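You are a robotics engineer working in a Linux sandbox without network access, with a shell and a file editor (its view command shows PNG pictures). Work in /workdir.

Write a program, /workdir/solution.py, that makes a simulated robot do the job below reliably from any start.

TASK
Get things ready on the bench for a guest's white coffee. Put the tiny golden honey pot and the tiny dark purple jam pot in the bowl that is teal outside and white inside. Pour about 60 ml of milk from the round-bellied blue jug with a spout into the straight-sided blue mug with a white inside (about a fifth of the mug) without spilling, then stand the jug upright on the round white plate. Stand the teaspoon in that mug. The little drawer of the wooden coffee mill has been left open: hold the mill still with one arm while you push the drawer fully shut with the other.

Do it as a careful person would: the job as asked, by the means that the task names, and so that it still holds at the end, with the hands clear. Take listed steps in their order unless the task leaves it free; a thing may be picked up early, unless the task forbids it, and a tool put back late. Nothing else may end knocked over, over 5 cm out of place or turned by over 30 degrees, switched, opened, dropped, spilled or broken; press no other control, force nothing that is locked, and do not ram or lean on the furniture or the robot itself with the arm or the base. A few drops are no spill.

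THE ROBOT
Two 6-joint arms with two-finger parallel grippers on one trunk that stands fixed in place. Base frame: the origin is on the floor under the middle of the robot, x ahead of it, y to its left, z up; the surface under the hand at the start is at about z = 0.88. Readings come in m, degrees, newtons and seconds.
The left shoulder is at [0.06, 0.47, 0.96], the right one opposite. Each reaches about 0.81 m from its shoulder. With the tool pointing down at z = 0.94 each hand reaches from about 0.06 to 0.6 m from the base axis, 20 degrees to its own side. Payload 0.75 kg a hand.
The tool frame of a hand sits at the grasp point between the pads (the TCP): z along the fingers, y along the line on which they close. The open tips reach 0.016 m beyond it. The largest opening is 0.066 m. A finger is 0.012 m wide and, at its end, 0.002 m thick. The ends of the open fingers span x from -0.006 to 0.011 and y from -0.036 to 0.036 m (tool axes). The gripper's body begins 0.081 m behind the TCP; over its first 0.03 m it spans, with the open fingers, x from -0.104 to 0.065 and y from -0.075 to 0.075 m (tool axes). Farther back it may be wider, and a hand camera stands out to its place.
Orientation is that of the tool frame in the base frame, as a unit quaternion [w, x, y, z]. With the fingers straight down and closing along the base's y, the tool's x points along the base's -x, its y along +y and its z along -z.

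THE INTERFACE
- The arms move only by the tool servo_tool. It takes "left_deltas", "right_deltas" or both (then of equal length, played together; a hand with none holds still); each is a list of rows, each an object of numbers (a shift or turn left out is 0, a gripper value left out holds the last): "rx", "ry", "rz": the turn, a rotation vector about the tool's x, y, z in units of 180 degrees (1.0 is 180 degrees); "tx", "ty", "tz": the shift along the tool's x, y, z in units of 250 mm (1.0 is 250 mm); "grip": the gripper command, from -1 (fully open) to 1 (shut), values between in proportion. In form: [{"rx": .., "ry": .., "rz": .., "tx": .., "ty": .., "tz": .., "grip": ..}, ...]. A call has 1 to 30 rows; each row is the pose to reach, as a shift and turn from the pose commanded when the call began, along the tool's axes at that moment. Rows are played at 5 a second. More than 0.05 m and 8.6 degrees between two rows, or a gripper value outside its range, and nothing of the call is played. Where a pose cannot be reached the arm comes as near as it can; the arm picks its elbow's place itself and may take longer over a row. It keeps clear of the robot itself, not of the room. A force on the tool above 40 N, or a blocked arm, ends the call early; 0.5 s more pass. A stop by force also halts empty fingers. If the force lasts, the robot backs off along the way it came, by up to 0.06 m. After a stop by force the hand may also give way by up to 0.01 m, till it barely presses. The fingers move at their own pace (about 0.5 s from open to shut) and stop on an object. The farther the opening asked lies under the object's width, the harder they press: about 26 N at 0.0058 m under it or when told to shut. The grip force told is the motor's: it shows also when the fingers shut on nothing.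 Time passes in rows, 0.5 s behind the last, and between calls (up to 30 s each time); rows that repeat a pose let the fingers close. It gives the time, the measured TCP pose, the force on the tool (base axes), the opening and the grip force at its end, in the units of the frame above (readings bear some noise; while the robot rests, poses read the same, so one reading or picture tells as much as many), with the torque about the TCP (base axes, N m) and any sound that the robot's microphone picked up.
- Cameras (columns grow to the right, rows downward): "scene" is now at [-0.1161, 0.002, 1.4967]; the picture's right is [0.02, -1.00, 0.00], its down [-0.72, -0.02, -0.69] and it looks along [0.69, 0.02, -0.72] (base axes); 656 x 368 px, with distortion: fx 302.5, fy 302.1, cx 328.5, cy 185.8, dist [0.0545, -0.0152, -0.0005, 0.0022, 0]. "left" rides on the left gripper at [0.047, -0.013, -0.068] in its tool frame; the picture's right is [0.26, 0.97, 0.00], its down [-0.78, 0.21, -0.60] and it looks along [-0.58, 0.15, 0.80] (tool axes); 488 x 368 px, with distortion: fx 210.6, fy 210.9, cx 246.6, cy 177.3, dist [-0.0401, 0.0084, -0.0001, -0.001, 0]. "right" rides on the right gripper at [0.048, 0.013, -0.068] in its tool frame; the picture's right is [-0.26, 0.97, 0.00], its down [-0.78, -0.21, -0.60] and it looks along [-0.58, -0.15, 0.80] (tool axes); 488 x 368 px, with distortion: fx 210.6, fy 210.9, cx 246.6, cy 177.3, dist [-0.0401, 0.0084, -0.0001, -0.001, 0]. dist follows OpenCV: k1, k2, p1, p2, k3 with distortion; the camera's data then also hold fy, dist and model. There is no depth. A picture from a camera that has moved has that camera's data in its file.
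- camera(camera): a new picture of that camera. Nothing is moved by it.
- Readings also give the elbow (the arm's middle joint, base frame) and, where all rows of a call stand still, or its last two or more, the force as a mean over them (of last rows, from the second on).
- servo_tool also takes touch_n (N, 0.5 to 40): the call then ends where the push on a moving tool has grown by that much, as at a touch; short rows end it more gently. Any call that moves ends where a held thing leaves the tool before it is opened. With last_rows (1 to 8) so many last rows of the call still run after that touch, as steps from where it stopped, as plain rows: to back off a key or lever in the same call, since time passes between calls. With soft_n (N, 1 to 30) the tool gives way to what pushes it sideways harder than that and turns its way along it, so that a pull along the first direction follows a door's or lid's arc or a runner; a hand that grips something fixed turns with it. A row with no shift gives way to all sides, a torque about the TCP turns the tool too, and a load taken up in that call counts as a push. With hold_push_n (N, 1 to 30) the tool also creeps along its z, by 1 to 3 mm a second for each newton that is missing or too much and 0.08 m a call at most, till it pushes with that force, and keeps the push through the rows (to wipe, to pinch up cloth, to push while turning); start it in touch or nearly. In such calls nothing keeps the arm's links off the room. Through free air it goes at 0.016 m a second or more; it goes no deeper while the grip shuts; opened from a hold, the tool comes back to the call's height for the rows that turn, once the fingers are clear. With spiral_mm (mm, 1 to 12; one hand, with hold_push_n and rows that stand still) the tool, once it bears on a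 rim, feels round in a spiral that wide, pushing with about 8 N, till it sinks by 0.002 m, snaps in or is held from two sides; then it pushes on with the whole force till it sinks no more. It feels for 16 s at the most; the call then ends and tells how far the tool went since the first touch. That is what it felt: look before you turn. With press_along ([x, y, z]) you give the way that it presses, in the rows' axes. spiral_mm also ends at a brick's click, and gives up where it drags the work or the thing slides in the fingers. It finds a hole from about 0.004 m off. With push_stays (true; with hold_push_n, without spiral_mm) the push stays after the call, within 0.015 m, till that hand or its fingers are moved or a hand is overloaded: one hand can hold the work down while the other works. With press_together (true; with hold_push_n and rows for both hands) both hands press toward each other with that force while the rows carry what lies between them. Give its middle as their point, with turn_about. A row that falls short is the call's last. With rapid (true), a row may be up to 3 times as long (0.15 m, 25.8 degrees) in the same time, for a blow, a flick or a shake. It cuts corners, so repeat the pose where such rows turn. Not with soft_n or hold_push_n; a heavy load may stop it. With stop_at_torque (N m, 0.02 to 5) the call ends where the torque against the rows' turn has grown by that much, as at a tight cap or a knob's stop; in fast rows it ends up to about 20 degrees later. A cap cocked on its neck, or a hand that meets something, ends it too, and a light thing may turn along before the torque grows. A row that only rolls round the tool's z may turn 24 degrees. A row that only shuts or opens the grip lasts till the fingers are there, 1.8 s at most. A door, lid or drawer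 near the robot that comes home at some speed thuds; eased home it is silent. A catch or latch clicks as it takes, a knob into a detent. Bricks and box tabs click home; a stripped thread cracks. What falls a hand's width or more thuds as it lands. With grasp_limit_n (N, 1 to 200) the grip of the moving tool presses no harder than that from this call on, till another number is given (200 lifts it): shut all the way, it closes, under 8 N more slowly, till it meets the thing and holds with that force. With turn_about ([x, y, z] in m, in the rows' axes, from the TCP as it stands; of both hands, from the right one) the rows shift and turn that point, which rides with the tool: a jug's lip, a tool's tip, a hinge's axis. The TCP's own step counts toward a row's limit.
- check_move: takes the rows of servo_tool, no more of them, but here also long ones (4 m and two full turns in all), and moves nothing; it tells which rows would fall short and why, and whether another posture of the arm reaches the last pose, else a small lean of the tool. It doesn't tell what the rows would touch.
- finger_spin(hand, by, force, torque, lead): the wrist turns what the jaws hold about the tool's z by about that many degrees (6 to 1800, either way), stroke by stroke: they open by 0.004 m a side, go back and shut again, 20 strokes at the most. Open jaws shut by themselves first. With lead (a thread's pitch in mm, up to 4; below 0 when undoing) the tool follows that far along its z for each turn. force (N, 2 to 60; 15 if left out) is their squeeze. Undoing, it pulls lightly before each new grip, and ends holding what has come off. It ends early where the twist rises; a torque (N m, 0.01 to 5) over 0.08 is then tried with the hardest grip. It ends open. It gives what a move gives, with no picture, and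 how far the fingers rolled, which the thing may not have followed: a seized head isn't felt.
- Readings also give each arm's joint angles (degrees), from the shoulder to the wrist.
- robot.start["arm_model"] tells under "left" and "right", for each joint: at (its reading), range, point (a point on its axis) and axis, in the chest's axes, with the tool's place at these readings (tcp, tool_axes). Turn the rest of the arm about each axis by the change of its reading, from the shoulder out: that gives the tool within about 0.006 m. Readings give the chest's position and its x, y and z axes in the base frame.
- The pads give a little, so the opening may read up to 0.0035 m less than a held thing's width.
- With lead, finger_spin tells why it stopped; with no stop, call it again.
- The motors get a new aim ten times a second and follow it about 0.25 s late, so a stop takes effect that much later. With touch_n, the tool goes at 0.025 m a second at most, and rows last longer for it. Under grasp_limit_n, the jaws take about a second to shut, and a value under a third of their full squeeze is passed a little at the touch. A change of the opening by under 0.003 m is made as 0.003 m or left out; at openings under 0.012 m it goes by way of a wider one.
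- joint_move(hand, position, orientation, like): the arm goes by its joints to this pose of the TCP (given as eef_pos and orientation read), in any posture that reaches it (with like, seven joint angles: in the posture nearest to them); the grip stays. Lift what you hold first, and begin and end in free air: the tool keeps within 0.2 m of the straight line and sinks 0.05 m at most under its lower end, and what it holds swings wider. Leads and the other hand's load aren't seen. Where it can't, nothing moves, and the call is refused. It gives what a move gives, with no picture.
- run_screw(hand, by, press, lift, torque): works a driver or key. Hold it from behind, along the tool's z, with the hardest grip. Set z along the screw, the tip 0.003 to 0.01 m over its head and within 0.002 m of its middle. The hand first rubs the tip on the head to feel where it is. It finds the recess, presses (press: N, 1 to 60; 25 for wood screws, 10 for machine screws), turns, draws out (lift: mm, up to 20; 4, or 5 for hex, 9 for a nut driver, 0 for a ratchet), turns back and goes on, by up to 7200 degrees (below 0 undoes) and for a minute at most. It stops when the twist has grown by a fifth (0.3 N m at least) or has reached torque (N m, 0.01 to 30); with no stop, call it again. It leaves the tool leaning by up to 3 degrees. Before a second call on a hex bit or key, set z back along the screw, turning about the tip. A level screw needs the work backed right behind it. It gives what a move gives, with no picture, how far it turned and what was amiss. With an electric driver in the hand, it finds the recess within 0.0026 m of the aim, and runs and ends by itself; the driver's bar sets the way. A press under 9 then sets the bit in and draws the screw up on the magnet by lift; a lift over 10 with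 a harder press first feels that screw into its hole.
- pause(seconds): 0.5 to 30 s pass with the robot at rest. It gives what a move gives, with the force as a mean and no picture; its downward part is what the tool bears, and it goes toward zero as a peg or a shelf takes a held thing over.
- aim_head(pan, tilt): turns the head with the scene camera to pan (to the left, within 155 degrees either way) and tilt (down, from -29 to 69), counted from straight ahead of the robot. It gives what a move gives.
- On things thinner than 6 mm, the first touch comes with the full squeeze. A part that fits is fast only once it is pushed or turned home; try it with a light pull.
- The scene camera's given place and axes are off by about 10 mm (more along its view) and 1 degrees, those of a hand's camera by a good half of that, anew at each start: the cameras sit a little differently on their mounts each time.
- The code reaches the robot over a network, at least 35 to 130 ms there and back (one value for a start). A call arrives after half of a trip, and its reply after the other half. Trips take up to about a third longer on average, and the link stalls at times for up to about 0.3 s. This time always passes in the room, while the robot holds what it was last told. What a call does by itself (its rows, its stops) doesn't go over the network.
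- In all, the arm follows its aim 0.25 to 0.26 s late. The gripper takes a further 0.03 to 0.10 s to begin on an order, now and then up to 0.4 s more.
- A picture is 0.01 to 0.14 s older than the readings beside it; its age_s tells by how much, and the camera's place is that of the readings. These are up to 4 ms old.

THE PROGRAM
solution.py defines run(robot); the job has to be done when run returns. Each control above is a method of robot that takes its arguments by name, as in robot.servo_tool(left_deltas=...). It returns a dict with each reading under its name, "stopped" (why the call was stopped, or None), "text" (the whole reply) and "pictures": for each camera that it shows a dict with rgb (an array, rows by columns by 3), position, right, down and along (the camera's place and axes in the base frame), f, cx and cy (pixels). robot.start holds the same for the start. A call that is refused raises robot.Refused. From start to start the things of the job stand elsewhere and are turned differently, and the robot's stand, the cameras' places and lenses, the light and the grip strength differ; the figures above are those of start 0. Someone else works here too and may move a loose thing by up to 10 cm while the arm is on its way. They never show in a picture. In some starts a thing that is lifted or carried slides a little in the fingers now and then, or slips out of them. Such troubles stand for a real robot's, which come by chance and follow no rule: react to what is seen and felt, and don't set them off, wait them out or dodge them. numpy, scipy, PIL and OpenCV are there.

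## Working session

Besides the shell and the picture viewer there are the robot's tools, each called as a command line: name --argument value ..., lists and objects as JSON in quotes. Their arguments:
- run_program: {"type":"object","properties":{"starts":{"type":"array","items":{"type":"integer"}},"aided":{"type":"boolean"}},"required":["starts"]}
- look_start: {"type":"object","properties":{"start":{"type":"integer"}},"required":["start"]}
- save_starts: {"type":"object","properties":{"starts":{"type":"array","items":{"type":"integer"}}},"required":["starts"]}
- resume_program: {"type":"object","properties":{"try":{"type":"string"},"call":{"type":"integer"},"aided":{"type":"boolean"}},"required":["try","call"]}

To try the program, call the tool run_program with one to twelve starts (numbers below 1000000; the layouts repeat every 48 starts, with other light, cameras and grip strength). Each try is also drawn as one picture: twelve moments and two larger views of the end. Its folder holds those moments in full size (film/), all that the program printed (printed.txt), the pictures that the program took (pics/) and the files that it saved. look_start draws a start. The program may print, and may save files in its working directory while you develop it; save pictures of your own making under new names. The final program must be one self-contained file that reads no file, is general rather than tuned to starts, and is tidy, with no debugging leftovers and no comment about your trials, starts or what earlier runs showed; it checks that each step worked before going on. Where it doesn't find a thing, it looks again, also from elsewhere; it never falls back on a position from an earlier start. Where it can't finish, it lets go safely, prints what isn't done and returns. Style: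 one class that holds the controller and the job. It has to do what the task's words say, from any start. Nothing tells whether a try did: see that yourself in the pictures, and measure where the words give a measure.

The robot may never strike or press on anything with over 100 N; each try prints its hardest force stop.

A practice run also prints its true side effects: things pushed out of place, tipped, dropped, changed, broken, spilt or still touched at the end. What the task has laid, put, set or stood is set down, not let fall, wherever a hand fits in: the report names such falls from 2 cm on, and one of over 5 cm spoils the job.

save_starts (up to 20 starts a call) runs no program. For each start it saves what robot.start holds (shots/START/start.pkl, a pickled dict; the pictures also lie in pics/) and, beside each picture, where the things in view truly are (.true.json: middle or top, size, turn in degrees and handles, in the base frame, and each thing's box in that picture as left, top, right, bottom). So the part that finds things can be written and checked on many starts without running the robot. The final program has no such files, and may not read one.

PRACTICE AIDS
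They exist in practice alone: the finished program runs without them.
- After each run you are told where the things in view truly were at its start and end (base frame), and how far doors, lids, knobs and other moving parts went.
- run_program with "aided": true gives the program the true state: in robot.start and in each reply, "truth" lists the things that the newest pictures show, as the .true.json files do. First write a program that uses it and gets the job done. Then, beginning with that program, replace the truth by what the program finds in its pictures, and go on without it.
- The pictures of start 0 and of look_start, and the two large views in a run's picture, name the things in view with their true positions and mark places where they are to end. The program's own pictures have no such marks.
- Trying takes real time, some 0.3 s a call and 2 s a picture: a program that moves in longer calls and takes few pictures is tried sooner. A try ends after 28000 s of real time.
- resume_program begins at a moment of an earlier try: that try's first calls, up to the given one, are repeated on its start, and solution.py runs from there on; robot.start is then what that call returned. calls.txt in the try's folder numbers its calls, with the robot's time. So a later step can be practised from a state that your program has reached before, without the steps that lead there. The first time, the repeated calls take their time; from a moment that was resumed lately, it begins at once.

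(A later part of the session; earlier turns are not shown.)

```bash
cd /workdir/dev; cat src/f_job.py
```

```text
    # ------------------------------------------------------------------ the pots

    def lettering(self, view, name):
        """The share of dark marks where a pot's lid should be; the bare bowl has none."""
        lid = self.project(view, moved(self.pose(name), ring(0.017, 0.041)))
        inside = (self.paint([Record(pixels=lid)], view.size) >= 0) & ~self.screen(view)
        size = int(0.4 * np.ptp(lid, axis=0).max()) | 1
        marks = cv2.morphologyEx(2 * np.log(view.shade[..., 2]), cv2.MORPH_BLACKHAT, np.ones((size, size))) > 0.25
        self.debug("check", view, name, marks[inside].sum() / (inside.sum() + 1))
        return marks[inside].sum() / (inside.sum() + 1)

    def put_pot(self, name):
        """Stand a pot in the bowl, to one side of the middle and across from a pot that is there."""
        if self.things[name].holder == "bowl":
            return
        self.glance(name, "bowl")
        heading, lean, roll = grid(np.arange(24) * 15 * DEG, np.array([0, 15, 30]) * DEG, (0, np.pi))
        grip = Record(grasps=fingertips(0, 0.017, heading, lean, roll), costs=0.004 * lean,
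                      opening=OPEN, widths=(0.03, 0.047))
        sides, offset = np.arange(8) * 45 * DEG, 0.019
        for other in self.known():
            if self.things[other].holder == "bowl":
                x, y = self.own_pose(other)[:2, 3]
                sides, offset = np.arctan2(-y, -x) + np.zeros(1), np.clip(0.044 - np.hypot(x, y), 0.015, 0.028)
        side, spin = grid(sides, np.arange(12) * 30 * DEG)
        goals = turn("z", side) @ shift(offset, 0, BOWL_FLOOR) @ turn("z", spin)
        hand = self.move(name, grip, Record(holder="bowl", goals=goals, costs=0.0, above=0.08, opening=0.054))
        if self.lettering(self.look(hand), name) < 0.06:
            self.forget(name)
            raise RuntimeError(f"the {name} is not in the bowl")

    # ------------------------------------------------------------------ the milk

    def pouring(self, azimuth, skew, tilt):
        """The jug's pose with its lip over the mug: its foot swung up toward an azimuth, its spout turned by skew."""
        tilts = np.array([36, 42, 50, 60, 80]) * DEG
        back, above = (np.interp(tilt, tilts, row) * MM for row in ((12, 9, 6, 5, 5), (53, 48, 39, 29, 23)))
        return (shift(*self.pose("mug")[:3, 3]) @ turn("z", azimuth) @ shift(back, 0, MUG_RIM + above)
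                @ turn("y", -np.asarray(tilt)) @ turn("z", skew) @ shift(*-JUG_LIP))

    def pour_merits(self, grasps):
        """Ways to pour (azimuth, skew), and the merit of each grasp (rows) for each of them (columns)."""
        ways = grid(np.arange(36) * 10 * DEG, np.arange(-32, 33, 8) * DEG)
        stations = self.pouring(*ways[..., None], np.array([78, 36, 50, 64]) * DEG)
        gaps = self.load_gaps("right", "jug", grasps, stations, 0.006)
        merits = np.min([self.merit("right", stations[:, i] @ grasps[:, None], gaps + 0.003) for i in (0, 1)], 0)
        return ways.T, np.where(gaps > 0, merits - 0.012 * np.abs(ways[1]), -1)

    def check_unhooked(self):
        """Neither the jug nor the drawer can be moved while the drawer's handle runs through the jug's."""
        if {"jug", "mill"} <= set(self.known()) and self.things["jug"].holder is None:
            if self.distance(moved(self.pose("jug"), JUG_LOOP[None]), ["drawer"], clutter=False)[0] < 0.008:
                raise RuntimeError("the handles of the jug and the drawer are hooked into each other")

    def take_jug(self):
        """Take the jug by its handle in the right hand; if need be, first turn it on the bench by its neck."""
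        if self.held("right") == "jug" and self.width("right") < HANDLE_WIDTH:
            return
        self.check_unhooked()
        heading, lean, roll = grid(np.r_[-40:41:20, 140:221:20] * DEG, np.array([5, 20, 35, 45]) * DEG, (0, np.pi))
        neck = Record(grasps=fingertips(0, 0.08, heading, lean, roll) @ shift(z=0.004), opening=OPEN,
                      costs=0.002 * np.abs(np.sin(heading)) + 0.002 * lean, widths=(0.05, 0.064))
        lean = np.array([17, 22, 26]) * DEG
        grasps = fingertips(0.0395, 0.0552 - 0.008 * lean, np.pi, lean, np.pi)
        prospects = self.pour_merits(grasps)[1].max(1) - 0.02 * np.abs(lean - 22 * DEG)
        self.debug("note", "prospects", prospects.round(4))
        if prospects.max() < -0.5:
            raise RuntimeError("the mug is out of reach")
        handle = Record(grasps=grasps, opening=0.03, costs=prospects.max() - prospects, widths=(0.002, HANDLE_WIDTH))

        def merits(stands):
            elbows = np.nan_to_num(self.solve("right", shift(z=0.03) @ stands[:, None] @ grasps)[..., 2])
            return self.grasp_merits("right", "jug", stands, handle) - 0.025 * ramp(elbows, 52 * DEG, 28 * DEG)

        for least in (0.002, -0.008):
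            if self.things["jug"].holder not in HANDS and merits(self.pose("jug")[None]).max() > least:
                break
            self.rearrange("jug", neck, lambda stands: merits(stands).max(1))
            self.park("left")
        choices = merits(self.pose("jug")[None])[0]
        self.debug("note", "handle grasps", choices.round(4))
        if choices.max() < -0.5:
            raise RuntimeError("the jug's handle is out of reach")
        self.pick("right", "jug", grasps[choices.argmax()], handle)

    @staticmethod
    def plate_place():
        x, y, heading = grid((-0.015, 0, 0.015), (-0.015, 0, 0.015), np.arange(24) * 15 * DEG)
        return Record(holder="plate", goals=shift(x, y, PLATE_FLOOR) @ turn("z", heading),
                      costs=0.15 * np.hypot(x, y), above=0.05, opening=0.03)

    def check_jug(self):
        self.check_load("right")
        self.look("right")

    def bring_jug(self, way):
        """Carry the jug upright to the mug's side, and tip it only from there on."""
        rest = self.pouring(*way, REST_TILT)
        goal, steps = self.tool_for("jug", rest), np.arange(-0.2, 0.21, 0.02)
        x, y, z = grid(rest[0, 3] + steps, rest[1, 3] + steps, BENCH + np.array([0.1, 0.13]))
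        poses = self.tool_for("jug", shift(x, y, z) @ turn("z", heading_of(rest)))
        gaps = self.clearance("right", poses, self.width("right"), self.load("right"))
        strokes = np.nan_to_num(np.abs(self.solve("right", poses) - self.solve("right", goal)).max(1))
        merits = np.where(gaps > 0, self.merit("right", poses, gaps / 2) - 0.1 * apart(poses, goal)[0] - 0.005 * strokes, -1)
        self.debug("note", "upright stand", round(merits.max(), 4), apart(poses, goal)[0][merits.argmax()].round(3), round(strokes[merits.argmax()] / DEG))
        if merits.max() > -0.5:
            self.travel("right", poses[merits.argmax()], 0.02)
            self.check_jug()
        self.travel("right", goal)
        self.check_jug()

    def watch_post(self, stations):
        """The merit and pose of the left hand that keeps off the jug's stations and sees past the first into the mug."""
        mug, later = self.pose("mug")[:3, 3], self.tool_for("jug", stations)
        heading, roll, pitch, distance = grid(np.arange(24) * 15 * DEG, np.arange(8) * 45 * DEG,
                                              np.array([-25, -10, 5]) * DEG, (0.16, 0.2, 0.25, 0.3))
        eyes = (shift(*mug) @ shift(z=MUG_RIM) @ pointing(heading, 30 * DEG, roll) @ shift(z=-distance)
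                @ turn("x", pitch))
        poses = eyes @ np.linalg.inv(self.mount["left"])
        gaps = self.clearance("left", poses, OPEN, later=later)
        free = gaps > 0.003
        if not free.any():
            return -1.0, None
        around = heading[free, None] + np.linspace(-50, 50, 7) * DEG
        marks = mug + np.stack(np.broadcast_arrays(np.cos(around), np.sin(around), 0.6), -1) * MUG_RADIUS
        rays = marks[..., None, :] + (eyes[free, None, :3, 3] - marks)[..., None, :] * np.linspace(0.3, 1, 9)[:, None]
        centres, radii = self.arm_balls("right", self.solve("right", later[0]), 0.006, self.load("right"))
        clear = (np.linalg.norm(rays[..., None, :] - centres, axis=-1) - radii).min((-1, -2)) > 0.004
        x, y, z = (np.linalg.inv(eyes[free]) @ stations[0] @ shift(z=0.06))[:, :3, 3].T
        jug_aside = ramp(np.hypot(0.5 * x, y + 0.35 * z) / z, 0.35, 0.7)
        merits = (self.merit("left", poses[free], gaps[free] / 2) - 0.04 * distance[free] - 0.006 * jug_aside
                  - 0.03 * ramp(clear.mean(1), 0.9, 0))
        return merits.max(), poses[free][merits.argmax()]

    def plan_pour(self):
        """The way to pour with the jug as it is held, and the left hand's post for watching."""
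        ways, merits = self.pour_merits(np.linalg.inv(self.own_pose("jug"))[None])
        plans = []
        for i in np.argsort(-merits[0])[:16]:
            if merits[0, i] > -0.5:
                merit, post = self.watch_post(self.pouring(*ways[i], np.array([36, 56, 76]) * DEG))
                plans.append((merits[0, i] + merit, ways[i], post))
        merit, way, post = max(plans, key=lambda plan: plan[0], default=(-1, None, None))
        if merit < -0.5:
            raise RuntimeError("there is no room to pour")
        self.debug("note", "pour plan", round(merit, 4), way / DEG, post[:3, 3].round(3))
        return way, post

    def mug_wall(self, view, heights, span):
        """The log colours of the mug's far inner wall, by height (rows) and way round, and where they are in sight."""
        mug = self.pose("mug")
        eye = moved(np.linalg.inv(mug), view.pose[None, :3, 3])[0]
        around = np.arctan2(-eye[1], -eye[0]) + np.arange(-span, span + DEG, 2.5 * DEG)
        wall = np.stack(np.broadcast_arrays(MUG_RADIUS * np.cos(around), MUG_RADIUS * np.sin(around), heights[:, None]), -1)
        mouth = wall + (eye - wall) * (MUG_RIM - wall[..., 2:]) / (eye[2] - wall[..., 2:])
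        pixels = self.project(view, moved(mug, wall.reshape(-1, 3))).reshape(wall.shape[:2] + (2,))
        clear = np.hypot(mouth[..., 0], mouth[..., 1]) < MUG_RADIUS - 0.001
        clear &= self.sample(np.float32(~self.misleading(view, "mug")), pixels) > 0.9
        return 2 * np.log(self.sample(view.shade, pixels) + 1e-3), clear

    def milk_in_mug(self, view, least, most):
        """Millilitres in the mug, between two bounds, by the line that the milk draws on the wall; None without one."""
        heights = np.arange(5, 45, 0.5) * MM
        colours, clear = self.mug_wall(view, heights, 60 * DEG)
        clear = clear[:-4] & clear[4:]
        steps = np.abs(cv2.blur((colours[:-4] - colours[4:]).mean(-1) * clear, (7, 1)))
        strength = (np.minimum(steps, 0.2) * clear).sum(1) / (clear.sum(1) + 8)
        volumes = (heights[2:-2] - MUG_FLOOR) * np.pi * MUG_RADIUS ** 2 * 1e6
        self.debug("milk", view, heights[strength.argmax() + 2], strength, clear)
        strength[(volumes < least) | (volumes > most)] = 0
        return volumes[strength.argmax()] if strength.max() > 0.035 else None

    def tip_jug(self, way, tilt, pace):
        tilts = np.linspace(tilt_of(self.pose("jug")), tilt, 40)[1:]
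        self.follow("right", self.tool_for("jug", self.pouring(*way, tilts)), pace)

    def pour_portion(self, way, tilt):
        """Tip the jug so far, let the milk run, tip it back and measure what the mug holds."""
        try:
            self.tip_jug(way, tilt, 0.4)
            self.check_load("right")
            self.now = self.robot.pause(seconds=2.5)
            self.check_jug()
            reached = tilt_of(self.pose("jug"))
        finally:
            self.tip_jug(way, min(REST_TILT, tilt_of(self.pose("jug"))), 0.6)
        self.now = self.robot.pause(seconds=1)
        before, degrees = self.poured.ml, max(reached - self.poured.tilt, 0) / DEG
        ml = self.milk_in_mug(self.look("left", "mug", 0.5, loads=False), before - 5, before + 7 * degrees + 20)
        if ml is None:
            ml = before + 4.5 * degrees * (before > 5)
        self.poured = Record(ml=max(ml, before), last=max(ml - before, 0), tilt=max(reached, self.poured.tilt))
        self.debug("note", "portion", round(tilt / DEG, 1), round(reached / DEG, 1), round(ml))

    def pour_milk(self):
        """Pour in portions while the left hand's camera sees the milk rise.

        Each portion tips the jug farther by what is missing, less the tail that the last one left to run.
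        """
        self.glance("jug", "mug")
        self.park("left")
        self.take_jug()
        way, post = self.plan_pour()
        self.bring_jug(way)
        self.travel("left", post)
        self.look("left", "mug", 8.0)
        self.settle("right", self.tool_for("jug", self.pouring(*way, REST_TILT)), 0.003)
        tilts = np.arange(50, 92) * DEG
        for _ in range(12):
            gaps = self.clearance("right", self.tool_for("jug", self.pouring(*way, tilts)), 0.006, self.load("right"))
            limit = tilts[np.cumsum(gaps < -0.004) == 0].max(initial=0)
            if self.poured.ml > MILK_ML - 5 or self.poured.tilt > limit - 1.5 * DEG:
                break
            step = np.clip((MILK_ML - self.poured.ml - 0.3 * self.poured.last) / 6.5, 0.3, 7.5) * DEG
            self.pour_portion(way, min(self.poured.tilt + step, limit))
            self.check_jug()
        self.park("left")
        if self.poured.ml < MILK_ML - 10:
            raise RuntimeError(f"the mug holds only {self.poured.ml:.0f} ml")
        print(f"The mug holds about {self.poured.ml:.0f} ml of milk.")

    def put_jug(self):
        """Stand the jug on the plate."""
        if self.things["jug"].holder == "plate":
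            return
        self.glance("jug", "plate")
        self.take_jug()
        self.set_down("jug", self.plate_place())
        self.loosen("jug", (4, 4, 0), 3)
        view = self.register(self.view("right"), ["plate", "jug"])
        self.debug("note", "jug on plate", (self.own_pose("jug")[:3, 3] / MM).round(), round(tilt_of(self.pose("jug")) / DEG))
        if "jug" in view.gone or tilt_of(self.pose("jug")) > 15 * DEG:
            self.forget("jug")
            raise RuntimeError("the jug does not stand on the plate")

    # ------------------------------------------------------------------ the spoon

    def streak_in_mug(self, view):
        """How much darker than the white wall beside it something narrow in the mug is."""
        colours, clear = self.mug_wall(view, np.arange(30, 84) * MM, 90 * DEG)
        marks = cv2.morphologyEx(np.where(clear, colours[..., 2], np.float32(-9)), cv2.MORPH_BLACKHAT, np.ones((1, 19)))
        self.debug("check", view, "spoon", np.sort((marks * clear).max(1))[-4])
        return np.sort((marks * clear).max(1))[-4]

    @staticmethod
    def spoon_grip(alongs, leans, opening):
        """Pinches of the lying spoon's handle, at places along it (mm) and with leans toward its bowl (degrees)."""
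        along, lean, roll = grid(np.array(alongs) * MM, np.array(leans) * DEG, (0, np.pi))
        return Record(grasps=fingertips(along, 0.0005 + 0.005 * np.abs(np.sin(lean)), 0.0, lean, roll),
                      costs=0.001 * roll + 0.1 * np.abs(along + 0.086), opening=opening, widths=(0.0006, 0.013))

    def free_spoon(self, grip, place):
        """Lay the spoon where there is room for one of the grasps that can take it to its place."""
        def merits(stands):
            options = []
            for hand in HANDS:
                prospects = self.place_merits(hand, "spoon", grip.grasps, place).max(1)
                best = np.argsort(-prospects)[:6]
                good = Record(grasps=grip.grasps[best], costs=-prospects[best], opening=grip.opening)
                options.append(self.grasp_merits(hand, "spoon", stands, good))
            return np.max(options, (0, 2))

        self.rearrange("spoon", self.spoon_grip(range(-100, -29, 10), range(-45, 46, 15), 0.019), merits)

    def put_spoon(self):
        """Take the spoon near the end of its handle and stand it in the mug, bowl down, leaning away from the mill."""
        if self.things["spoon"].holder == "mug":
            return
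        self.glance("spoon", "mug")
        grip = self.spoon_grip((-86, -76), (0, 15, 30, 40, 50), 0.026)
        side, lean, spin = grid(np.arange(12) * 30 * DEG, np.array([8, 15]) * DEG, np.arange(8) * 45 * DEG)
        goals = turn("z", side) @ shift(z=MUG_FLOOR + 0.003) @ turn("y", np.pi / 2 + lean) @ turn("x", spin)
        ends = (self.pose("mug") @ turn("z", side) @ shift(0.045, 0, 0.11))[:, :3, 3]
        room = self.distance(ends, {"mill"} & set(self.known()), clutter=False).clip(0, 0.25)
        place = Record(holder="mug", goals=goals @ shift(*-SPOON_TIP), costs=-0.01 * lean - 0.06 * room,
                       above=0.1, opening=0.03)
        if self.things["spoon"].holder is None and self.choose_grasp("spoon", grip, place)[0] < -0.5:
            self.free_spoon(grip, place)
        hand = self.move("spoon", grip, place)
        if self.streak_in_mug(self.look(hand)) < 0.25:
            self.park(hand)
            if self.streak_in_mug(self.register(self.view("scene"))) < 0.17:
                self.forget("spoon")
                raise RuntimeError("the spoon is not in the mug")

    # ------------------------------------------------------------------ the mill

    @staticmethod
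    def pushing(gap, along, heading, lean, roll, steeper):
        """Fingertips on the drawer's front while it is open by a gap; the wider it is open, the steeper they stand."""
        return shift(y=-DRAWER_FRONT - gap) @ fingertips(along, 0.061, heading, lean - steeper * ramp(gap, 0, 0.08), roll)

    def before_push(self, push):
        return shift(z=0.02) @ self.pushing(self.drawer_gap() + 0.02, *push)

    def drawer_pushes(self):
        """Ways for shut fingers to bear on the drawer's front and pass over its handle, and their costs."""
        pushes = grid((-0.029, 0, 0.029), np.r_[15:166:15] * DEG, np.r_[40:81:10] * DEG, np.arange(8) * 45 * DEG,
                      (0, 25 * DEG))
        along, heading, lean, roll, steeper = pushes
        balls = np.r_[FINGER_BALLS[1:], FINGER_BALLS[1:] * (1, -1, 1, 1)]
        poses = self.pose("mill") @ self.pushing(self.drawer_gap(), along, heading, lean, roll, 0)
        gaps = (self.distance(moved(poses, balls[:, :3]), ["drawer"], clutter=False) - balls[:, 3]).min(1)
        costs = (0.1 * np.abs(along) - 0.008 * np.sin(heading) * np.sin(lean - steeper / 2)
                 + 0.014 * ramp(gaps, 0.008, 0))
        return pushes[:, gaps > 0], costs[gaps > 0]

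    @staticmethod
    def mill_holds():
        """Pinches of the hopper's rim and of the lid's corners: the grasps, where to check their room, and costs."""
        side, slant, heading, lean, roll = grid(np.arange(24) * 15 * DEG, np.array([5, 17, 29]) * DEG,
                                                (np.pi / 2, -np.pi / 2), np.r_[0:61:15] * DEG, (0, np.pi))
        rims = (turn("z", side) @ shift(HOPPER_RADIUS, 0, HOPPER_RIM) @ turn("y", slant)
                @ fingertips(0, -0.003, heading, lean, roll) @ shift(z=0.01 / np.cos(lean)))
        costs = 0.01 * np.abs(slant - 17 * DEG) + 0.002 * lean
        side, heading, lean, roll = grid(np.r_[45:360:90] * DEG, np.r_[-45:46:15] * DEG, np.r_[60:91:10] * DEG,
                                         (np.pi / 2, -np.pi / 2))
        corners = turn("z", side) @ fingertips(MILL_CORNER, MILL_LID, np.pi + heading, lean, roll)
        return (np.r_[rims, corners], np.r_[rims, corners @ shift(z=-0.016)],
                np.r_[costs, 0.012 + 0.003 * np.abs(heading) - 0.004 * lean])

    def plan_mill(self, opening):
        """Which hand holds the mill and how, and which pushes the drawer and how."""
        holds, checks, hold_costs = self.mill_holds()
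        pushes, push_costs = self.drawer_pushes()
        mill, plans = self.pose("mill"), []
        stations = mill @ ([self.pushing(gap, *pushes) for gap in np.linspace(0.009, self.drawer_gap() + 0.01, 4)]
                           + [self.before_push(pushes)])
        for holder, pusher in (HANDS, HANDS[::-1]):
            home = mill @ self.pushing(-0.008, *pushes)
            reached = np.flatnonzero(~np.isnan(self.solve(pusher, home)[:, 0]))
            gaps = self.clearance(pusher, stations[:, reached], 0.0, near=("drawer",)).min(0)
            merits = np.where(gaps > 0, self.merit(pusher, home[reached], gaps) - push_costs[reached], -1)
            hold_gaps = self.grasp_gaps(holder, mill @ checks, opening, ())
            free = np.flatnonzero(hold_gaps > 0)
            for i in np.argsort(-merits)[:40:3]:
                if merits[i] > -0.5 and len(free):
                    poses = mill @ holds[free]
                    gaps = self.clearance(holder, poses, opening, near=("mill",), later=stations[:, reached[i]])
                    gaps = np.minimum(gaps, 2 * hold_gaps[free])
                    totals = np.where(gaps > 0, merits[i] + self.merit(holder, poses, gaps) - hold_costs[free], -1)
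                    plans.append((totals.max(), holder, holds[free[totals.argmax()]], pusher, pushes[:, reached[i]]))
        plan = max(plans, key=lambda plan: plan[0], default=(-1,))
        if plan[0] < -0.5:
            raise RuntimeError("there is no room for both hands at the mill")
        self.debug("note", "mill plan", round(plan[0], 4), plan[1], plan[2][:3, 2:].T.round(3).tolist(), plan[4][0], (plan[4][1:] / DEG).round())
        return plan[1:]

    def track_mill(self, hand, doubt=2):
        """The mill's pose by a new view, if it may have shifted by so many millimetres and degrees."""
        self.loosen("mill", (doubt, doubt, 0), (0, 0, doubt))
        self.look(hand)
        return self.pose("mill")

    def push_home(self, holder, pusher, push):
        """Ease the drawer in, step by step, till it holds the fingers back or the mill begins to give way."""
        self.opening[pusher] = 0.0
        gap = self.drawer_gap() + 0.008
        self.travel(pusher, self.pose("mill") @ self.before_push(push), 0.004)
        self.reach(pusher, self.track_mill(pusher) @ self.pushing(gap, *push), 0.002)
        self.settle(pusher, self.track_mill(pusher) @ self.pushing(gap, *push), 0.002)
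        first = mill = self.track_mill(holder)
        for goal in np.array([45, 28, 19, 12, 6, 2, -1, -3.5, -6, -8.5, -11]) * MM:
            if goal < gap:
                self.follow(pusher, mill @ self.pushing(np.linspace(gap, goal, 8)[1:], *push),
                            0.15 if goal > 0.02 else 0.05, free=goal > 0.015)
                gap = goal
                self.set_drawer(max(gap, 0))
                front = self.track_mill(holder) @ shift(y=-DRAWER_FRONT)
                mill = self.pose("mill") if goal > 0.01 else mill
                given = (np.linalg.inv(mill) @ front)[1, 3] + DRAWER_FRONT
                held_back = -(np.linalg.inv(mill) @ self.tool(pusher) @ shift(*TIP))[1, 3] - DRAWER_FRONT - goal
                self.debug("note", "pushed", round(goal, 4), "given", round(given, 4), "held", round(held_back, 4), "z", round((self.tool(pusher) @ shift(*TIP))[2, 3] - BENCH, 4))
                if apart(first, self.pose("mill"))[0] > 0.012 or goal < 0 and (given > 0.0018 or held_back > 0.007):
                    break
        self.set_drawer(0)
        self.slide(pusher, shift(z=0.007) @ mill @ self.pushing(gap + 0.005, *push), 0.1, free=False)
        self.slide(pusher, shift(z=0.014) @ mill @ self.pushing(max(gap, 0) + 0.018, *push), 0.3, free=False)

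    def shut_drawer(self):
        """Hold the mill by its hopper or its lid and push the drawer home with the other hand's fingertips."""
        self.survey("mill")
        self.check_unhooked()
        pinch = Record(opening=0.034, widths=(0.0005, 0.02))
        holder, hold, pusher, push = self.plan_mill(pinch.opening)
        self.clasp(holder, "mill", hold, pinch)
        self.track_mill(holder, 4)
        self.push_home(holder, pusher, push)
        self.debug("shot", pusher, "mill")
        self.grip(holder, pinch.opening)
        self.withdraw(holder)
        self.survey("mill")
        self.debug("note", "drawer gap", round(self.drawer_gap(), 4))
        if self.drawer_gap() > 0.01:
            raise RuntimeError("the drawer is still open")

    # ------------------------------------------------------------------ the whole job

    def put_down_jug(self, hand):
        """Land a jug that has slid on the edge of its foot, much as it hangs, and roll it upright on the bench."""
        own = self.own_pose("jug")
        tilts = np.linspace(min(tilt_of(self.pose("jug")), 45 * DEG), max(110 * DEG - tilt_of(own), 0), 12)
        rolls = shift(*JUG_TOE) @ turn("y", -tilts) @ shift(*-JUG_TOE)
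        place = self.bench_place("jug", min(self.width(hand) + 0.024, OPEN))
        stands = place.goals
        self.park(HANDS[hand == "left"])
        place.goals = stands @ rolls[-1]
        place.costs = (0.004 * apart(stands, self.pose("jug"))[1]
                       - self.place_merits(hand, "jug", np.linalg.inv(own)[None], place)[0])
        place.goals = stands @ rolls[0]
        stand = self.lower("jug", place) @ np.linalg.inv(rolls[0])
        self.follow(hand, self.tool_for("jug", shift(z=-0.002) @ stand @ rolls), 0.2, free=False)
        self.release("jug", place)
        self.stand("jug", stand[:2, 3], heading_of(stand), 6)

    def recover(self):
        """After a mishap: forget what has slipped out, put down what has slid, and draw empty hands back."""
        for hand in HANDS:
            name = self.held(hand)
            if name and self.width(hand) < self.holds[hand].least:
                self.forget(name)
            elif name and self.holds[hand].slid:
                self.put_down_jug(hand)
            if not self.held(hand) and self.clearance(hand, self.tool(hand)[None], self.width(hand))[0] < 0.015:
                self.grip(hand, max(self.opening[hand], min(self.width(hand) + 0.02, OPEN)))
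                self.withdraw(hand)

    def put_aside(self):
        """Stand whatever the hands hold on the bench."""
        for hand in filter(self.held, HANDS):
            self.set_down(self.held(hand), self.bench_place(self.held(hand), min(self.width(hand) + 0.024, OPEN)))

    def attempt(self, action, tries):
        """Do a step, with new tries after mishaps; tells whether it got done.

        When the same mishap keeps coming back, the last try starts with empty hands.
        """
        troubles, repeats = [], 0
        while len(troubles) < tries and repeats < 4:
            try:
                if troubles:
                    self.recover()
                if repeats == 3:
                    self.put_aside()
                action()
                return True
            except (RuntimeError, self.robot.Refused) as trouble:
                troubles.append(str(trouble))
                repeats, self.troubled = troubles.count(troubles[-1]), True
                self.debug("note", "TROUBLE", trouble)
                if repeats == 1:
                    print(f"At {self.now['time']:.0f} s: {trouble}.")
        return False

    def begin(self):
        for hand in HANDS:
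            self.view(hand, self.robot.start["pictures"][hand])
        for hand in HANDS:
            self.place_joints(hand, self.solve(hand, self.lookout(hand)))

    def finish(self):
        for hand in sorted(HANDS, key=lambda hand: self.tool(hand)[0, 3]):
            self.park(hand)

    def run(self):
        steps = {"put the honey pot in the bowl": lambda: self.put_pot("honey"),
                 "put the jam pot in the bowl": lambda: self.put_pot("jam"),
                 "pour the milk": self.pour_milk,
                 "stand the jug on the plate": self.put_jug,
                 "stand the teaspoon in the mug": self.put_spoon,
                 "shut the mill's drawer": self.shut_drawer}
        self.attempt(self.begin, 2)
        undone = []
        for description, step in steps.items():
            self.debug("note", "STEP", description)
            if not self.attempt(step, 7):
                undone.append(description)
                self.attempt(self.recover, 1)
                self.attempt(self.put_aside, 3)
        self.attempt(self.finish, 3)
        print("Not done: " + "; ".join(undone) + "." if undone else "All done.")


def run(robot):
    CoffeeJob(robot).run()
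```

```bash
cd /workdir; grep -n "STEP\|TROUBLE" runs/051_start245/log.txt | cut -c1-200; awk '/STEP pour/,/STEP stand the teaspoon/' runs/051_start245/log.txt | cut -c1-200 | tail -150
```

```text
5: t=4.3 STEP put the honey pot in the bowl
58: t=31.6 STEP put the jam pot in the bowl
97: t=55.0 STEP pour the milk
217: t=167.2 STEP stand the jug on the plate
261: t=172.9 TROUBLE the jug has slid in the fingers
314: t=204.4 TROUBLE the jug has slid in the fingers
414: t=253.1 TROUBLE the jug has slid in the fingers
461: t=267.7 TROUBLE the jug has slid in the fingers
462: t=267.7 TROUBLE there is no room to set the jug down
479: t=289.4 STEP stand the teaspoon in the mug
495: t=295.1 TROUBLE no hand has room to move the spoon
508: t=295.1 TROUBLE no hand has room to move the spoon
521: t=295.1 TROUBLE no hand has room to move the spoon
534: t=295.1 TROUBLE no hand has room to move the spoon
535: t=295.1 STEP shut the mill's drawer
      #164 servo r n=7 t=224.6 p=[0.2924, -0.0014, 1.0145] w=0.03 g=0.0 F=[0.8, 0.0, -9.2] q=[72, 31, 56, -21, 90, -86] 
      #165 servo r n=16 t=228.4 p=[0.265, -0.3553, 1.1749] w=0.03 g=0.0 F=[2.0, 2.9, -7.7] q=[18, -30, 98, 14, 96, -41] 
    settle right [-5.   0.1  4.6] [[0.2, 1.0, 0.6, -0.4, 0.3, 0.1], [0.5, -0.5, 0.2, -0.3, -0.3, 0.1]]
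      #166 servo r n=1 t=229.6 p=[0.2644, -0.3564, 1.1765] w=0.066 g=0.1 F=[5.2, 4.4, 1.5] q=[17, -31, 98, 14, 96, -41] 
  [138] t=229.6 cpu=19 scene bowl:0.85 jug:1.00 mill:0.97 mug:0.88 plate:0.85 spoon:0.69 
  [139] t=229.6 cpu=19 scene  
  [140] t=229.6 cpu=20 left bowl:0.60 drawer:0.72 jug:0.97 mill:0.92 mug:0.82 plate:0.92 
  [141] t=229.6 cpu=20 right bowl:0.83 drawer:0.92 jug:0.88 mill:0.78 mug:0.94 plate:0.93 spoon:0.86 
  [142] t=229.6 cpu=20 scene  
  [143] t=229.6 cpu=20 left bowl:0.59 drawer:0.72 jug:0.96 mill:0.92 mug:0.83 plate:0.93 
  [144] t=229.6 cpu=20 right bowl:0.79 drawer:0.92 jug:0.88 mill:0.78 mug:0.92 plate:0.93 spoon:0.88 
  [145] t=229.6 cpu=21 scene mill:0.97 
  [146] t=229.6 cpu=21 left drawer:0.78 mill:0.92 
  [147] t=229.6 cpu=21 right drawer:0.85 mill:0.78 
  places plate=[ 458. -313.]/0 bowl=[459. 433.]/-0 mug=[ 479. -133.]/180 jug=[370. -33.]/158 mill=[551.  57.]/-90 drawer=[492.  58.]/-90 honey=[446. 446.]/45 jam=[477. 415.]/-16 spoon=[ 368. -199.]/-9
 t=229.6 prospects [0.0082 0.0096 0.008 ]
 t=229.6 handle grasps [0.0114 0.0129 0.0112]
      #170 servo r n=16 t=235.1 p=[0.2979, -0.0002, 1.0103] w=0.03 g=0.0 F=[-7.3, -24.3, -7.9] q=[71, 33, 53, -21, 91, -88] 
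      #171 servo r n=1 t=236.0 p=[0.2981, 0.0015, 1.003] w=0.03 g=0.0 F=[-4.3, -13.7, -2.3] q=[71, 35, 52, -21, 92, -88] 
    settle right [0.1 1.7 1.4] [[0.1, 0.1, 0.6, -0.4, 0.2, 0.1], [0.5, -0.5, -0.4, -0.1, -0.3, -0.1]]
  [148] t=236.0 cpu=21 right drawer:0.72 jug:0.98 
      #173 servo r n=3 t=237.3 p=[0.3132, -0.0066, 0.9692] w=0.03 g=0.0 F=[8.8, 27.3, 2.2] q=[69, 35, 58, -21, 86, -87] 
      #174 servo r n=1 t=238.1 p=[0.3091, -0.0056, 0.9693] w=0.03 g=0.0 F=[9.6, 26.8, 3.9] q=[70, 34, 59, -21, 85, -86] 
    settle right [ 0.7 -1.  -0. ] [[-0.0, 0.1, 0.2, -0.4, 0.2, 0.1], [-0.1, -0.3, -0.4, 0.2, -0.0, -0.1]]
  [149] t=238.1 cpu=21 right jug:0.99 
      #176 servo r n=2 t=239.3 p=[0.3182, -0.0095, 0.9463] w=0.03 g=0.0 F=[1.0, 3.1, 6.3] q=[69, 35, 63, -21, 81, -86] 
      #177 servo r n=1 t=240.1 p=[0.3188, -0.0091, 0.9412] w=0.03 g=0.0 F=[-0.2, 3.8, 6.2] q=[68, 35, 64, -22, 80, -86] 
    settle right [ 0.4 -0.  -0.9] [[-0.0, -0.2, 0.3, -0.4, 0.2, 0.0], [-0.0, -0.3, -0.4, 0.1, -0.1, -0.1]]
  [150] t=240.1 cpu=21 right jug:0.90 
    settle right [ 0.1 -0.1 -0.7] [[-0.0, -0.2, 0.3, -0.4, 0.2, 0.0], [-0.0, -0.3, -0.4, 0.1, -0.1, -0.1]]
      #179 servo r n=1 t=241.2 p=[0.3189, -0.0091, 0.9408] w=0.0056 g=32.5 F=[-2.9, -2.7, 5.5] q=[68, 35, 64, -22, 80, -86] 
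 t=241.2 gripped jug 0.0056 32.5
      #180 servo r n=3 t=242.4 p=[0.3165, -0.0104, 0.9599] w=0.0056 g=32.9 F=[-2.0, 0.1, -11.7] q=[68, 35, 60, -20, 85, -88] 
  [151] t=242.4 cpu=21 right jug:0.99 
      #182 servo r n=3 t=243.8 p=[0.3273, -0.0452, 1.0154] w=0.0056 g=33.2 F=[-0.8, 1.5, -11.4] q=[66, 29, 59, -20, 92, -88] 
      #183 servo r n=6 t=245.6 p=[0.339, -0.083, 1.0702] w=0.0056 g=33.0 F=[0.5, 3.1, -11.1] q=[63, 25, 56, -21, 100, -89] 
      #184 servo r n=3 t=246.8 p=[0.3608, -0.1225, 1.0719] w=0.0056 g=33.1 F=[12.7, 24.0, 5.2] q=[58, 21, 61, -21, 99, -84] 
      #185 servo r n=3 t=248.0 p=[0.3908, -0.1693, 1.0453] w=0.0056 g=33.1 F=[14.9, 18.6, 2.6] q=[51, 19, 70, -21, 95, -78] 
      #186 servo r n=3 t=249.2 p=[0.417, -0.2132, 1.0232] w=0.0056 g=32.7 F=[15.2, 16.5, 2.3] q=[45, 19, 74, -20, 92, -71] 
      #187 servo r n=6 t=250.9 p=[0.4467, -0.2577, 0.9934] w=0.0056 g=32.9 F=[0.3, 2.7, 3.4] q=[38, 21, 77, -20, 90, -66] 
    settle right [ 0.5  1.3 -3.6] [[-0.0, 0.3, -0.0, 0.4, -0.1, 0.0], [0.0, 0.4, 0.2, 0.3, 0.0, -0.3]]
  [152] t=250.9 cpu=21 right jug:0.42 plate:0.90 
      #189 servo r n=1 t=251.9 p=[0.4455, -0.2603, 0.9926] w=0.0056 g=32.5 F=[16.1, 14.5, -1.5] q=[37, 20, 78, -20, 89, -65] 
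    settle right [ 0.9 -0.8 -3.5] [[-0.0, 0.3, -0.1, 0.4, -0.1, 0.2], [-0.1, 0.9, 0.2, 0.3, 0.1, -0.3]]
      #190 servo r n=3 t=253.1 p=[0.4445, -0.2609, 0.958] w=0.0056 g=32.7 F=[1.4, 1.5, 4.6] q=[37, 21, 83, -20, 83, -64] 
    settle right [ 0.1 -0.8 -0. ] [[-0.0, 0.3, -0.1, 0.6, -0.1, -0.2], [-0.3, 0.9, 0.2, 0.3, 0.1, -0.3]]
  [153] t=253.1 cpu=22 right jug:0.37 
  [154] t=253.1 cpu=22 right  GONE jug
  [155] t=253.1 cpu=22 right  GONE jug
  [156] t=253.1 cpu=22 right jug:0.80 
  [157] t=253.1 cpu=22 right jug:0.78 
  [158] t=253.1 cpu=22 right jug:0.68 
  [159] t=253.1 cpu=22 right jug:0.64 
  [160] t=253.1 cpu=22 right jug:0.73 
  [161] t=253.1 cpu=22 right jug:0.83 
  [162] t=253.1 cpu=23 right jug:0.47 
  [163] t=253.1 cpu=23 right jug:0.60 
  [164] t=253.1 cpu=23 right jug:0.46 
  [165] t=253.1 cpu=23 right jug:0.46 
  [166] t=253.1 cpu=23 right  
  [167] t=253.1 cpu=23 right  
  [168] t=253.1 cpu=23 right jug:0.55 
  [169] t=253.1 cpu=23 right jug:0.65 
  [170] t=253.1 cpu=23 right jug:0.66 
  [171] t=253.1 cpu=23 right jug:0.65 
  [172] t=253.1 cpu=23 right jug:0.43 
  [173] t=253.1 cpu=23 right jug:0.48 
  [174] t=253.1 cpu=23 right jug:0.81 
  [175] t=253.1 cpu=23 right jug:0.88 
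  [176] t=253.1 cpu=23 right jug:0.36 
  [177] t=253.1 cpu=23 right jug:0.39 
  [178] t=253.1 cpu=23 right jug:0.42 
  [179] t=253.1 cpu=24 right jug:0.55 
  [180] t=253.1 cpu=24 right jug:0.68 
  [181] t=253.1 cpu=24 right jug:0.94 
  [182] t=253.1 cpu=24 right jug:0.83 
  [183] t=253.1 cpu=24 right jug:0.83 
  [184] t=253.1 cpu=24 right jug:0.39 
  [185] t=253.1 cpu=24 right jug:0.45 
  [186] t=253.1 cpu=24 right  
  [187] t=253.1 cpu=24 right  
  [188] t=253.1 cpu=24 right jug:0.68 
  [189] t=253.1 cpu=24 right jug:0.94 
 t=253.1 slid 0.0174 25 {'jug': np.float64(0.9444444444444444)}
 t=253.1 TROUBLE the jug has slid in the fingers
      #192 servo r n=6 t=257.7 p=[0.4299, -0.2193, 1.0153] w=0.0056 g=33.1 F=[1.2, 0.8, -11.5] q=[40, 19, 73, -13, 90, -77] 
      #193 servo r n=6 t=259.5 p=[0.4145, -0.1758, 1.0637] w=0.0056 g=33.3 F=[-16.4, -15.3, -13.6] q=[42, 22, 58, -6, 101, -88] 
      #194 servo r n=7 t=261.4 p=[0.3704, -0.1457, 1.09] w=0.0056 g=33.3 F=[20.7, 18.7, 9.6] q=[45, 21, 55, 4, 105, -97] 
      #195 servo r n=7 t=263.5 p=[0.3038, -0.1246, 1.0989] w=0.0056 g=32.8 F=[13.8, 15.3, 5.6] q=[49, 16, 63, 14, 104, -103] 
      #196 servo r n=6 t=265.3 p=[0.3019, -0.0924, 1.084] w=0.0056 g=33.0 F=[-13.0, -15.0, -10.3] q=[49, 20, 61, 20, 102, -102] 
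      #197 servo r n=3 t=266.5 p=[0.3327, -0.0528, 1.052] w=0.0056 g=32.8 F=[-14.9, -17.7, -10.6] q=[47, 29, 53, 24, 99, -98] 
      #198 servo r n=3 t=267.7 p=[0.3652, -0.0111, 1.0229] w=0.0056 g=33.0 F=[-21.2, -20.9, -12.7] q=[46, 41, 39, 29, 97, -93] 
    settle right [ 2.9  1.3 -1.2] [[0.2, 0.4, -0.2, -0.4, -0.1, -0.2], [-0.2, 0.6, 0.2, 0.3, -0.4, 0.2]]
  [190] t=267.7 cpu=24 right  
  [191] t=267.7 cpu=25 right  
  [192] t=267.7 cpu=25 right  
  [193] t=267.7 cpu=25 right jug:0.81 
  [194] t=267.7 cpu=25 right jug:0.85 
  [195] t=267.7 cpu=25 right jug:0.54 
  [196] t=267.7 cpu=25 right jug:0.88 
  [197] t=267.7 cpu=25 right  
  [198] t=267.7 cpu=25 right  
  [199] t=267.7 cpu=25 right  GONE jug
  [200] t=267.7 cpu=25 right  GONE jug
  [201] t=267.7 cpu=25 right  
  [202] t=267.7 cpu=25 right  
  [203] t=267.7 cpu=25 right  
  [204] t=267.7 cpu=25 right  
  [205] t=267.7 cpu=25 right  GONE jug
  [206] t=267.7 cpu=25 right  GONE jug
  [207] t=267.7 cpu=25 right jug:0.49 
  [208] t=267.7 cpu=26 right jug:0.87 
  [209] t=267.7 cpu=26 right  GONE jug
  [210] t=267.7 cpu=26 right  GONE jug
  [211] t=267.7 cpu=26 right jug:0.68 
  [212] t=267.7 cpu=26 right jug:0.86 
  [213] t=267.7 cpu=26 right  GONE jug
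  [214] t=267.7 cpu=26 right  GONE jug
  [215] t=267.7 cpu=26 right jug:0.49 
  [216] t=267.7 cpu=26 right jug:0.50 
  [217] t=267.7 cpu=26 right  
  [218] t=267.7 cpu=26 right  
  [219] t=267.7 cpu=26 right  GONE jug
  [220] t=267.7 cpu=26 right  GONE jug
  [221] t=267.7 cpu=26 right  GONE jug
  [222] t=267.7 cpu=26 right  GONE jug
  [223] t=267.7 cpu=26 right  GONE jug
  [224] t=267.7 cpu=26 right  GONE jug
  [225] t=267.7 cpu=27 right jug:0.54 
  [226] t=267.7 cpu=27 right jug:0.88 
 t=267.7 slid 0.0161 26 {'jug': np.float64(0.8805970149253731)}
 t=267.7 TROUBLE the jug has slid in the fingers
 t=267.7 TROUBLE there is no room to set the jug down
      #200 servo r n=28 t=276.3 p=[0.3645, -0.0282, 1.0302] w=0.0056 g=33.2 F=[1.3, 0.1, 1.7] q=[51, 36, 44, 11, 96, -103] 
      #201 servo r n=8 t=278.5 p=[0.3607, -0.0365, 1.049] w=0.0056 g=32.9 F=[17.6, 26.7, 7.2] q=[57, 29, 51, -6, 90, -110] 
      #202 servo r n=8 t=280.9 p=[0.3554, -0.0434, 1.0335] w=0.0056 g=32.6 F=[12.2, 21.3, 2.9] q=[61, 22, 67, -16, 76, -117] 
      #203 servo r n=7 t=282.9 p=[0.3478, -0.0429, 0.9816] w=0.0056 g=33.4 F=[10.0, 21.2, -1.4] q=[61, 19, 83, -16, 59, -132] 
    settle right [-1.   0.6 -1.9] [[0.0, -0.2, 0.1, 0.1, -0.1, -0.2], [0.1, 0.8, 0.2, 0.0, 0.1, 0.2]]
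  [227] t=282.9 cpu=27 right jug:0.99 
    settle right [-1.3 -1.4 -1.7] [[0.0, -0.2, 0.1, 0.1, -0.1, -0.2], [0.1, 0.8, 0.2, 0.0, 0.1, 0.2]]
      #205 servo r n=3 t=284.2 p=[0.3491, -0.0432, 0.949] w=0.0056 g=33.1 F=[0.2, 2.6, 3.2] q=[61, 21, 86, -16, 56, -131] 
      #206 servo r n=1 t=285.0 p=[0.3484, -0.0424, 0.9552] w=0.0056 g=33.1 F=[3.3, 3.6, -10.5] q=[61, 20, 85, -17, 56, -131] 
    settle right [-0.2 -0.7  1. ] [[0.1, 0.2, 0.3, 0.1, 0.2, 0.1], [-0.1, 0.7, 0.2, -0.1, 0.0, 0.3]]
  [228] t=285.0 cpu=27 right jug:1.00 mug:0.91 
    settle right [-0.1  0.5  0.8] [[0.1, 0.2, 0.3, 0.1, 0.2, 0.1], [-0.1, 0.7, 0.2, -0.1, 0.0, 0.3]]
      #208 servo r n=3 t=286.4 p=[0.348, -0.042, 0.9434] w=0.0056 g=32.8 F=[0.5, 4.1, 10.1] q=[61, 21, 88, -17, 53, -130] 
 t=286.4 set down jug [397.7 -31.7 880.2] [-0. -0.  1.]
      #209 servo r n=1 t=287.4 p=[0.3486, -0.0426, 0.9418] w=0.0296 g=0.1 F=[1.3, 3.0, 6.6] q=[61, 21, 88, -17, 53, -130] 
      #210 servo r n=7 t=289.4 p=[0.3226, -0.0519, 1.0125] w=0.0296 g=0.0 F=[1.6, 0.7, -8.9] q=[64, 13, 85, -16, 62, -131] 
 t=289.4 STEP stand the teaspoon in the mug
```

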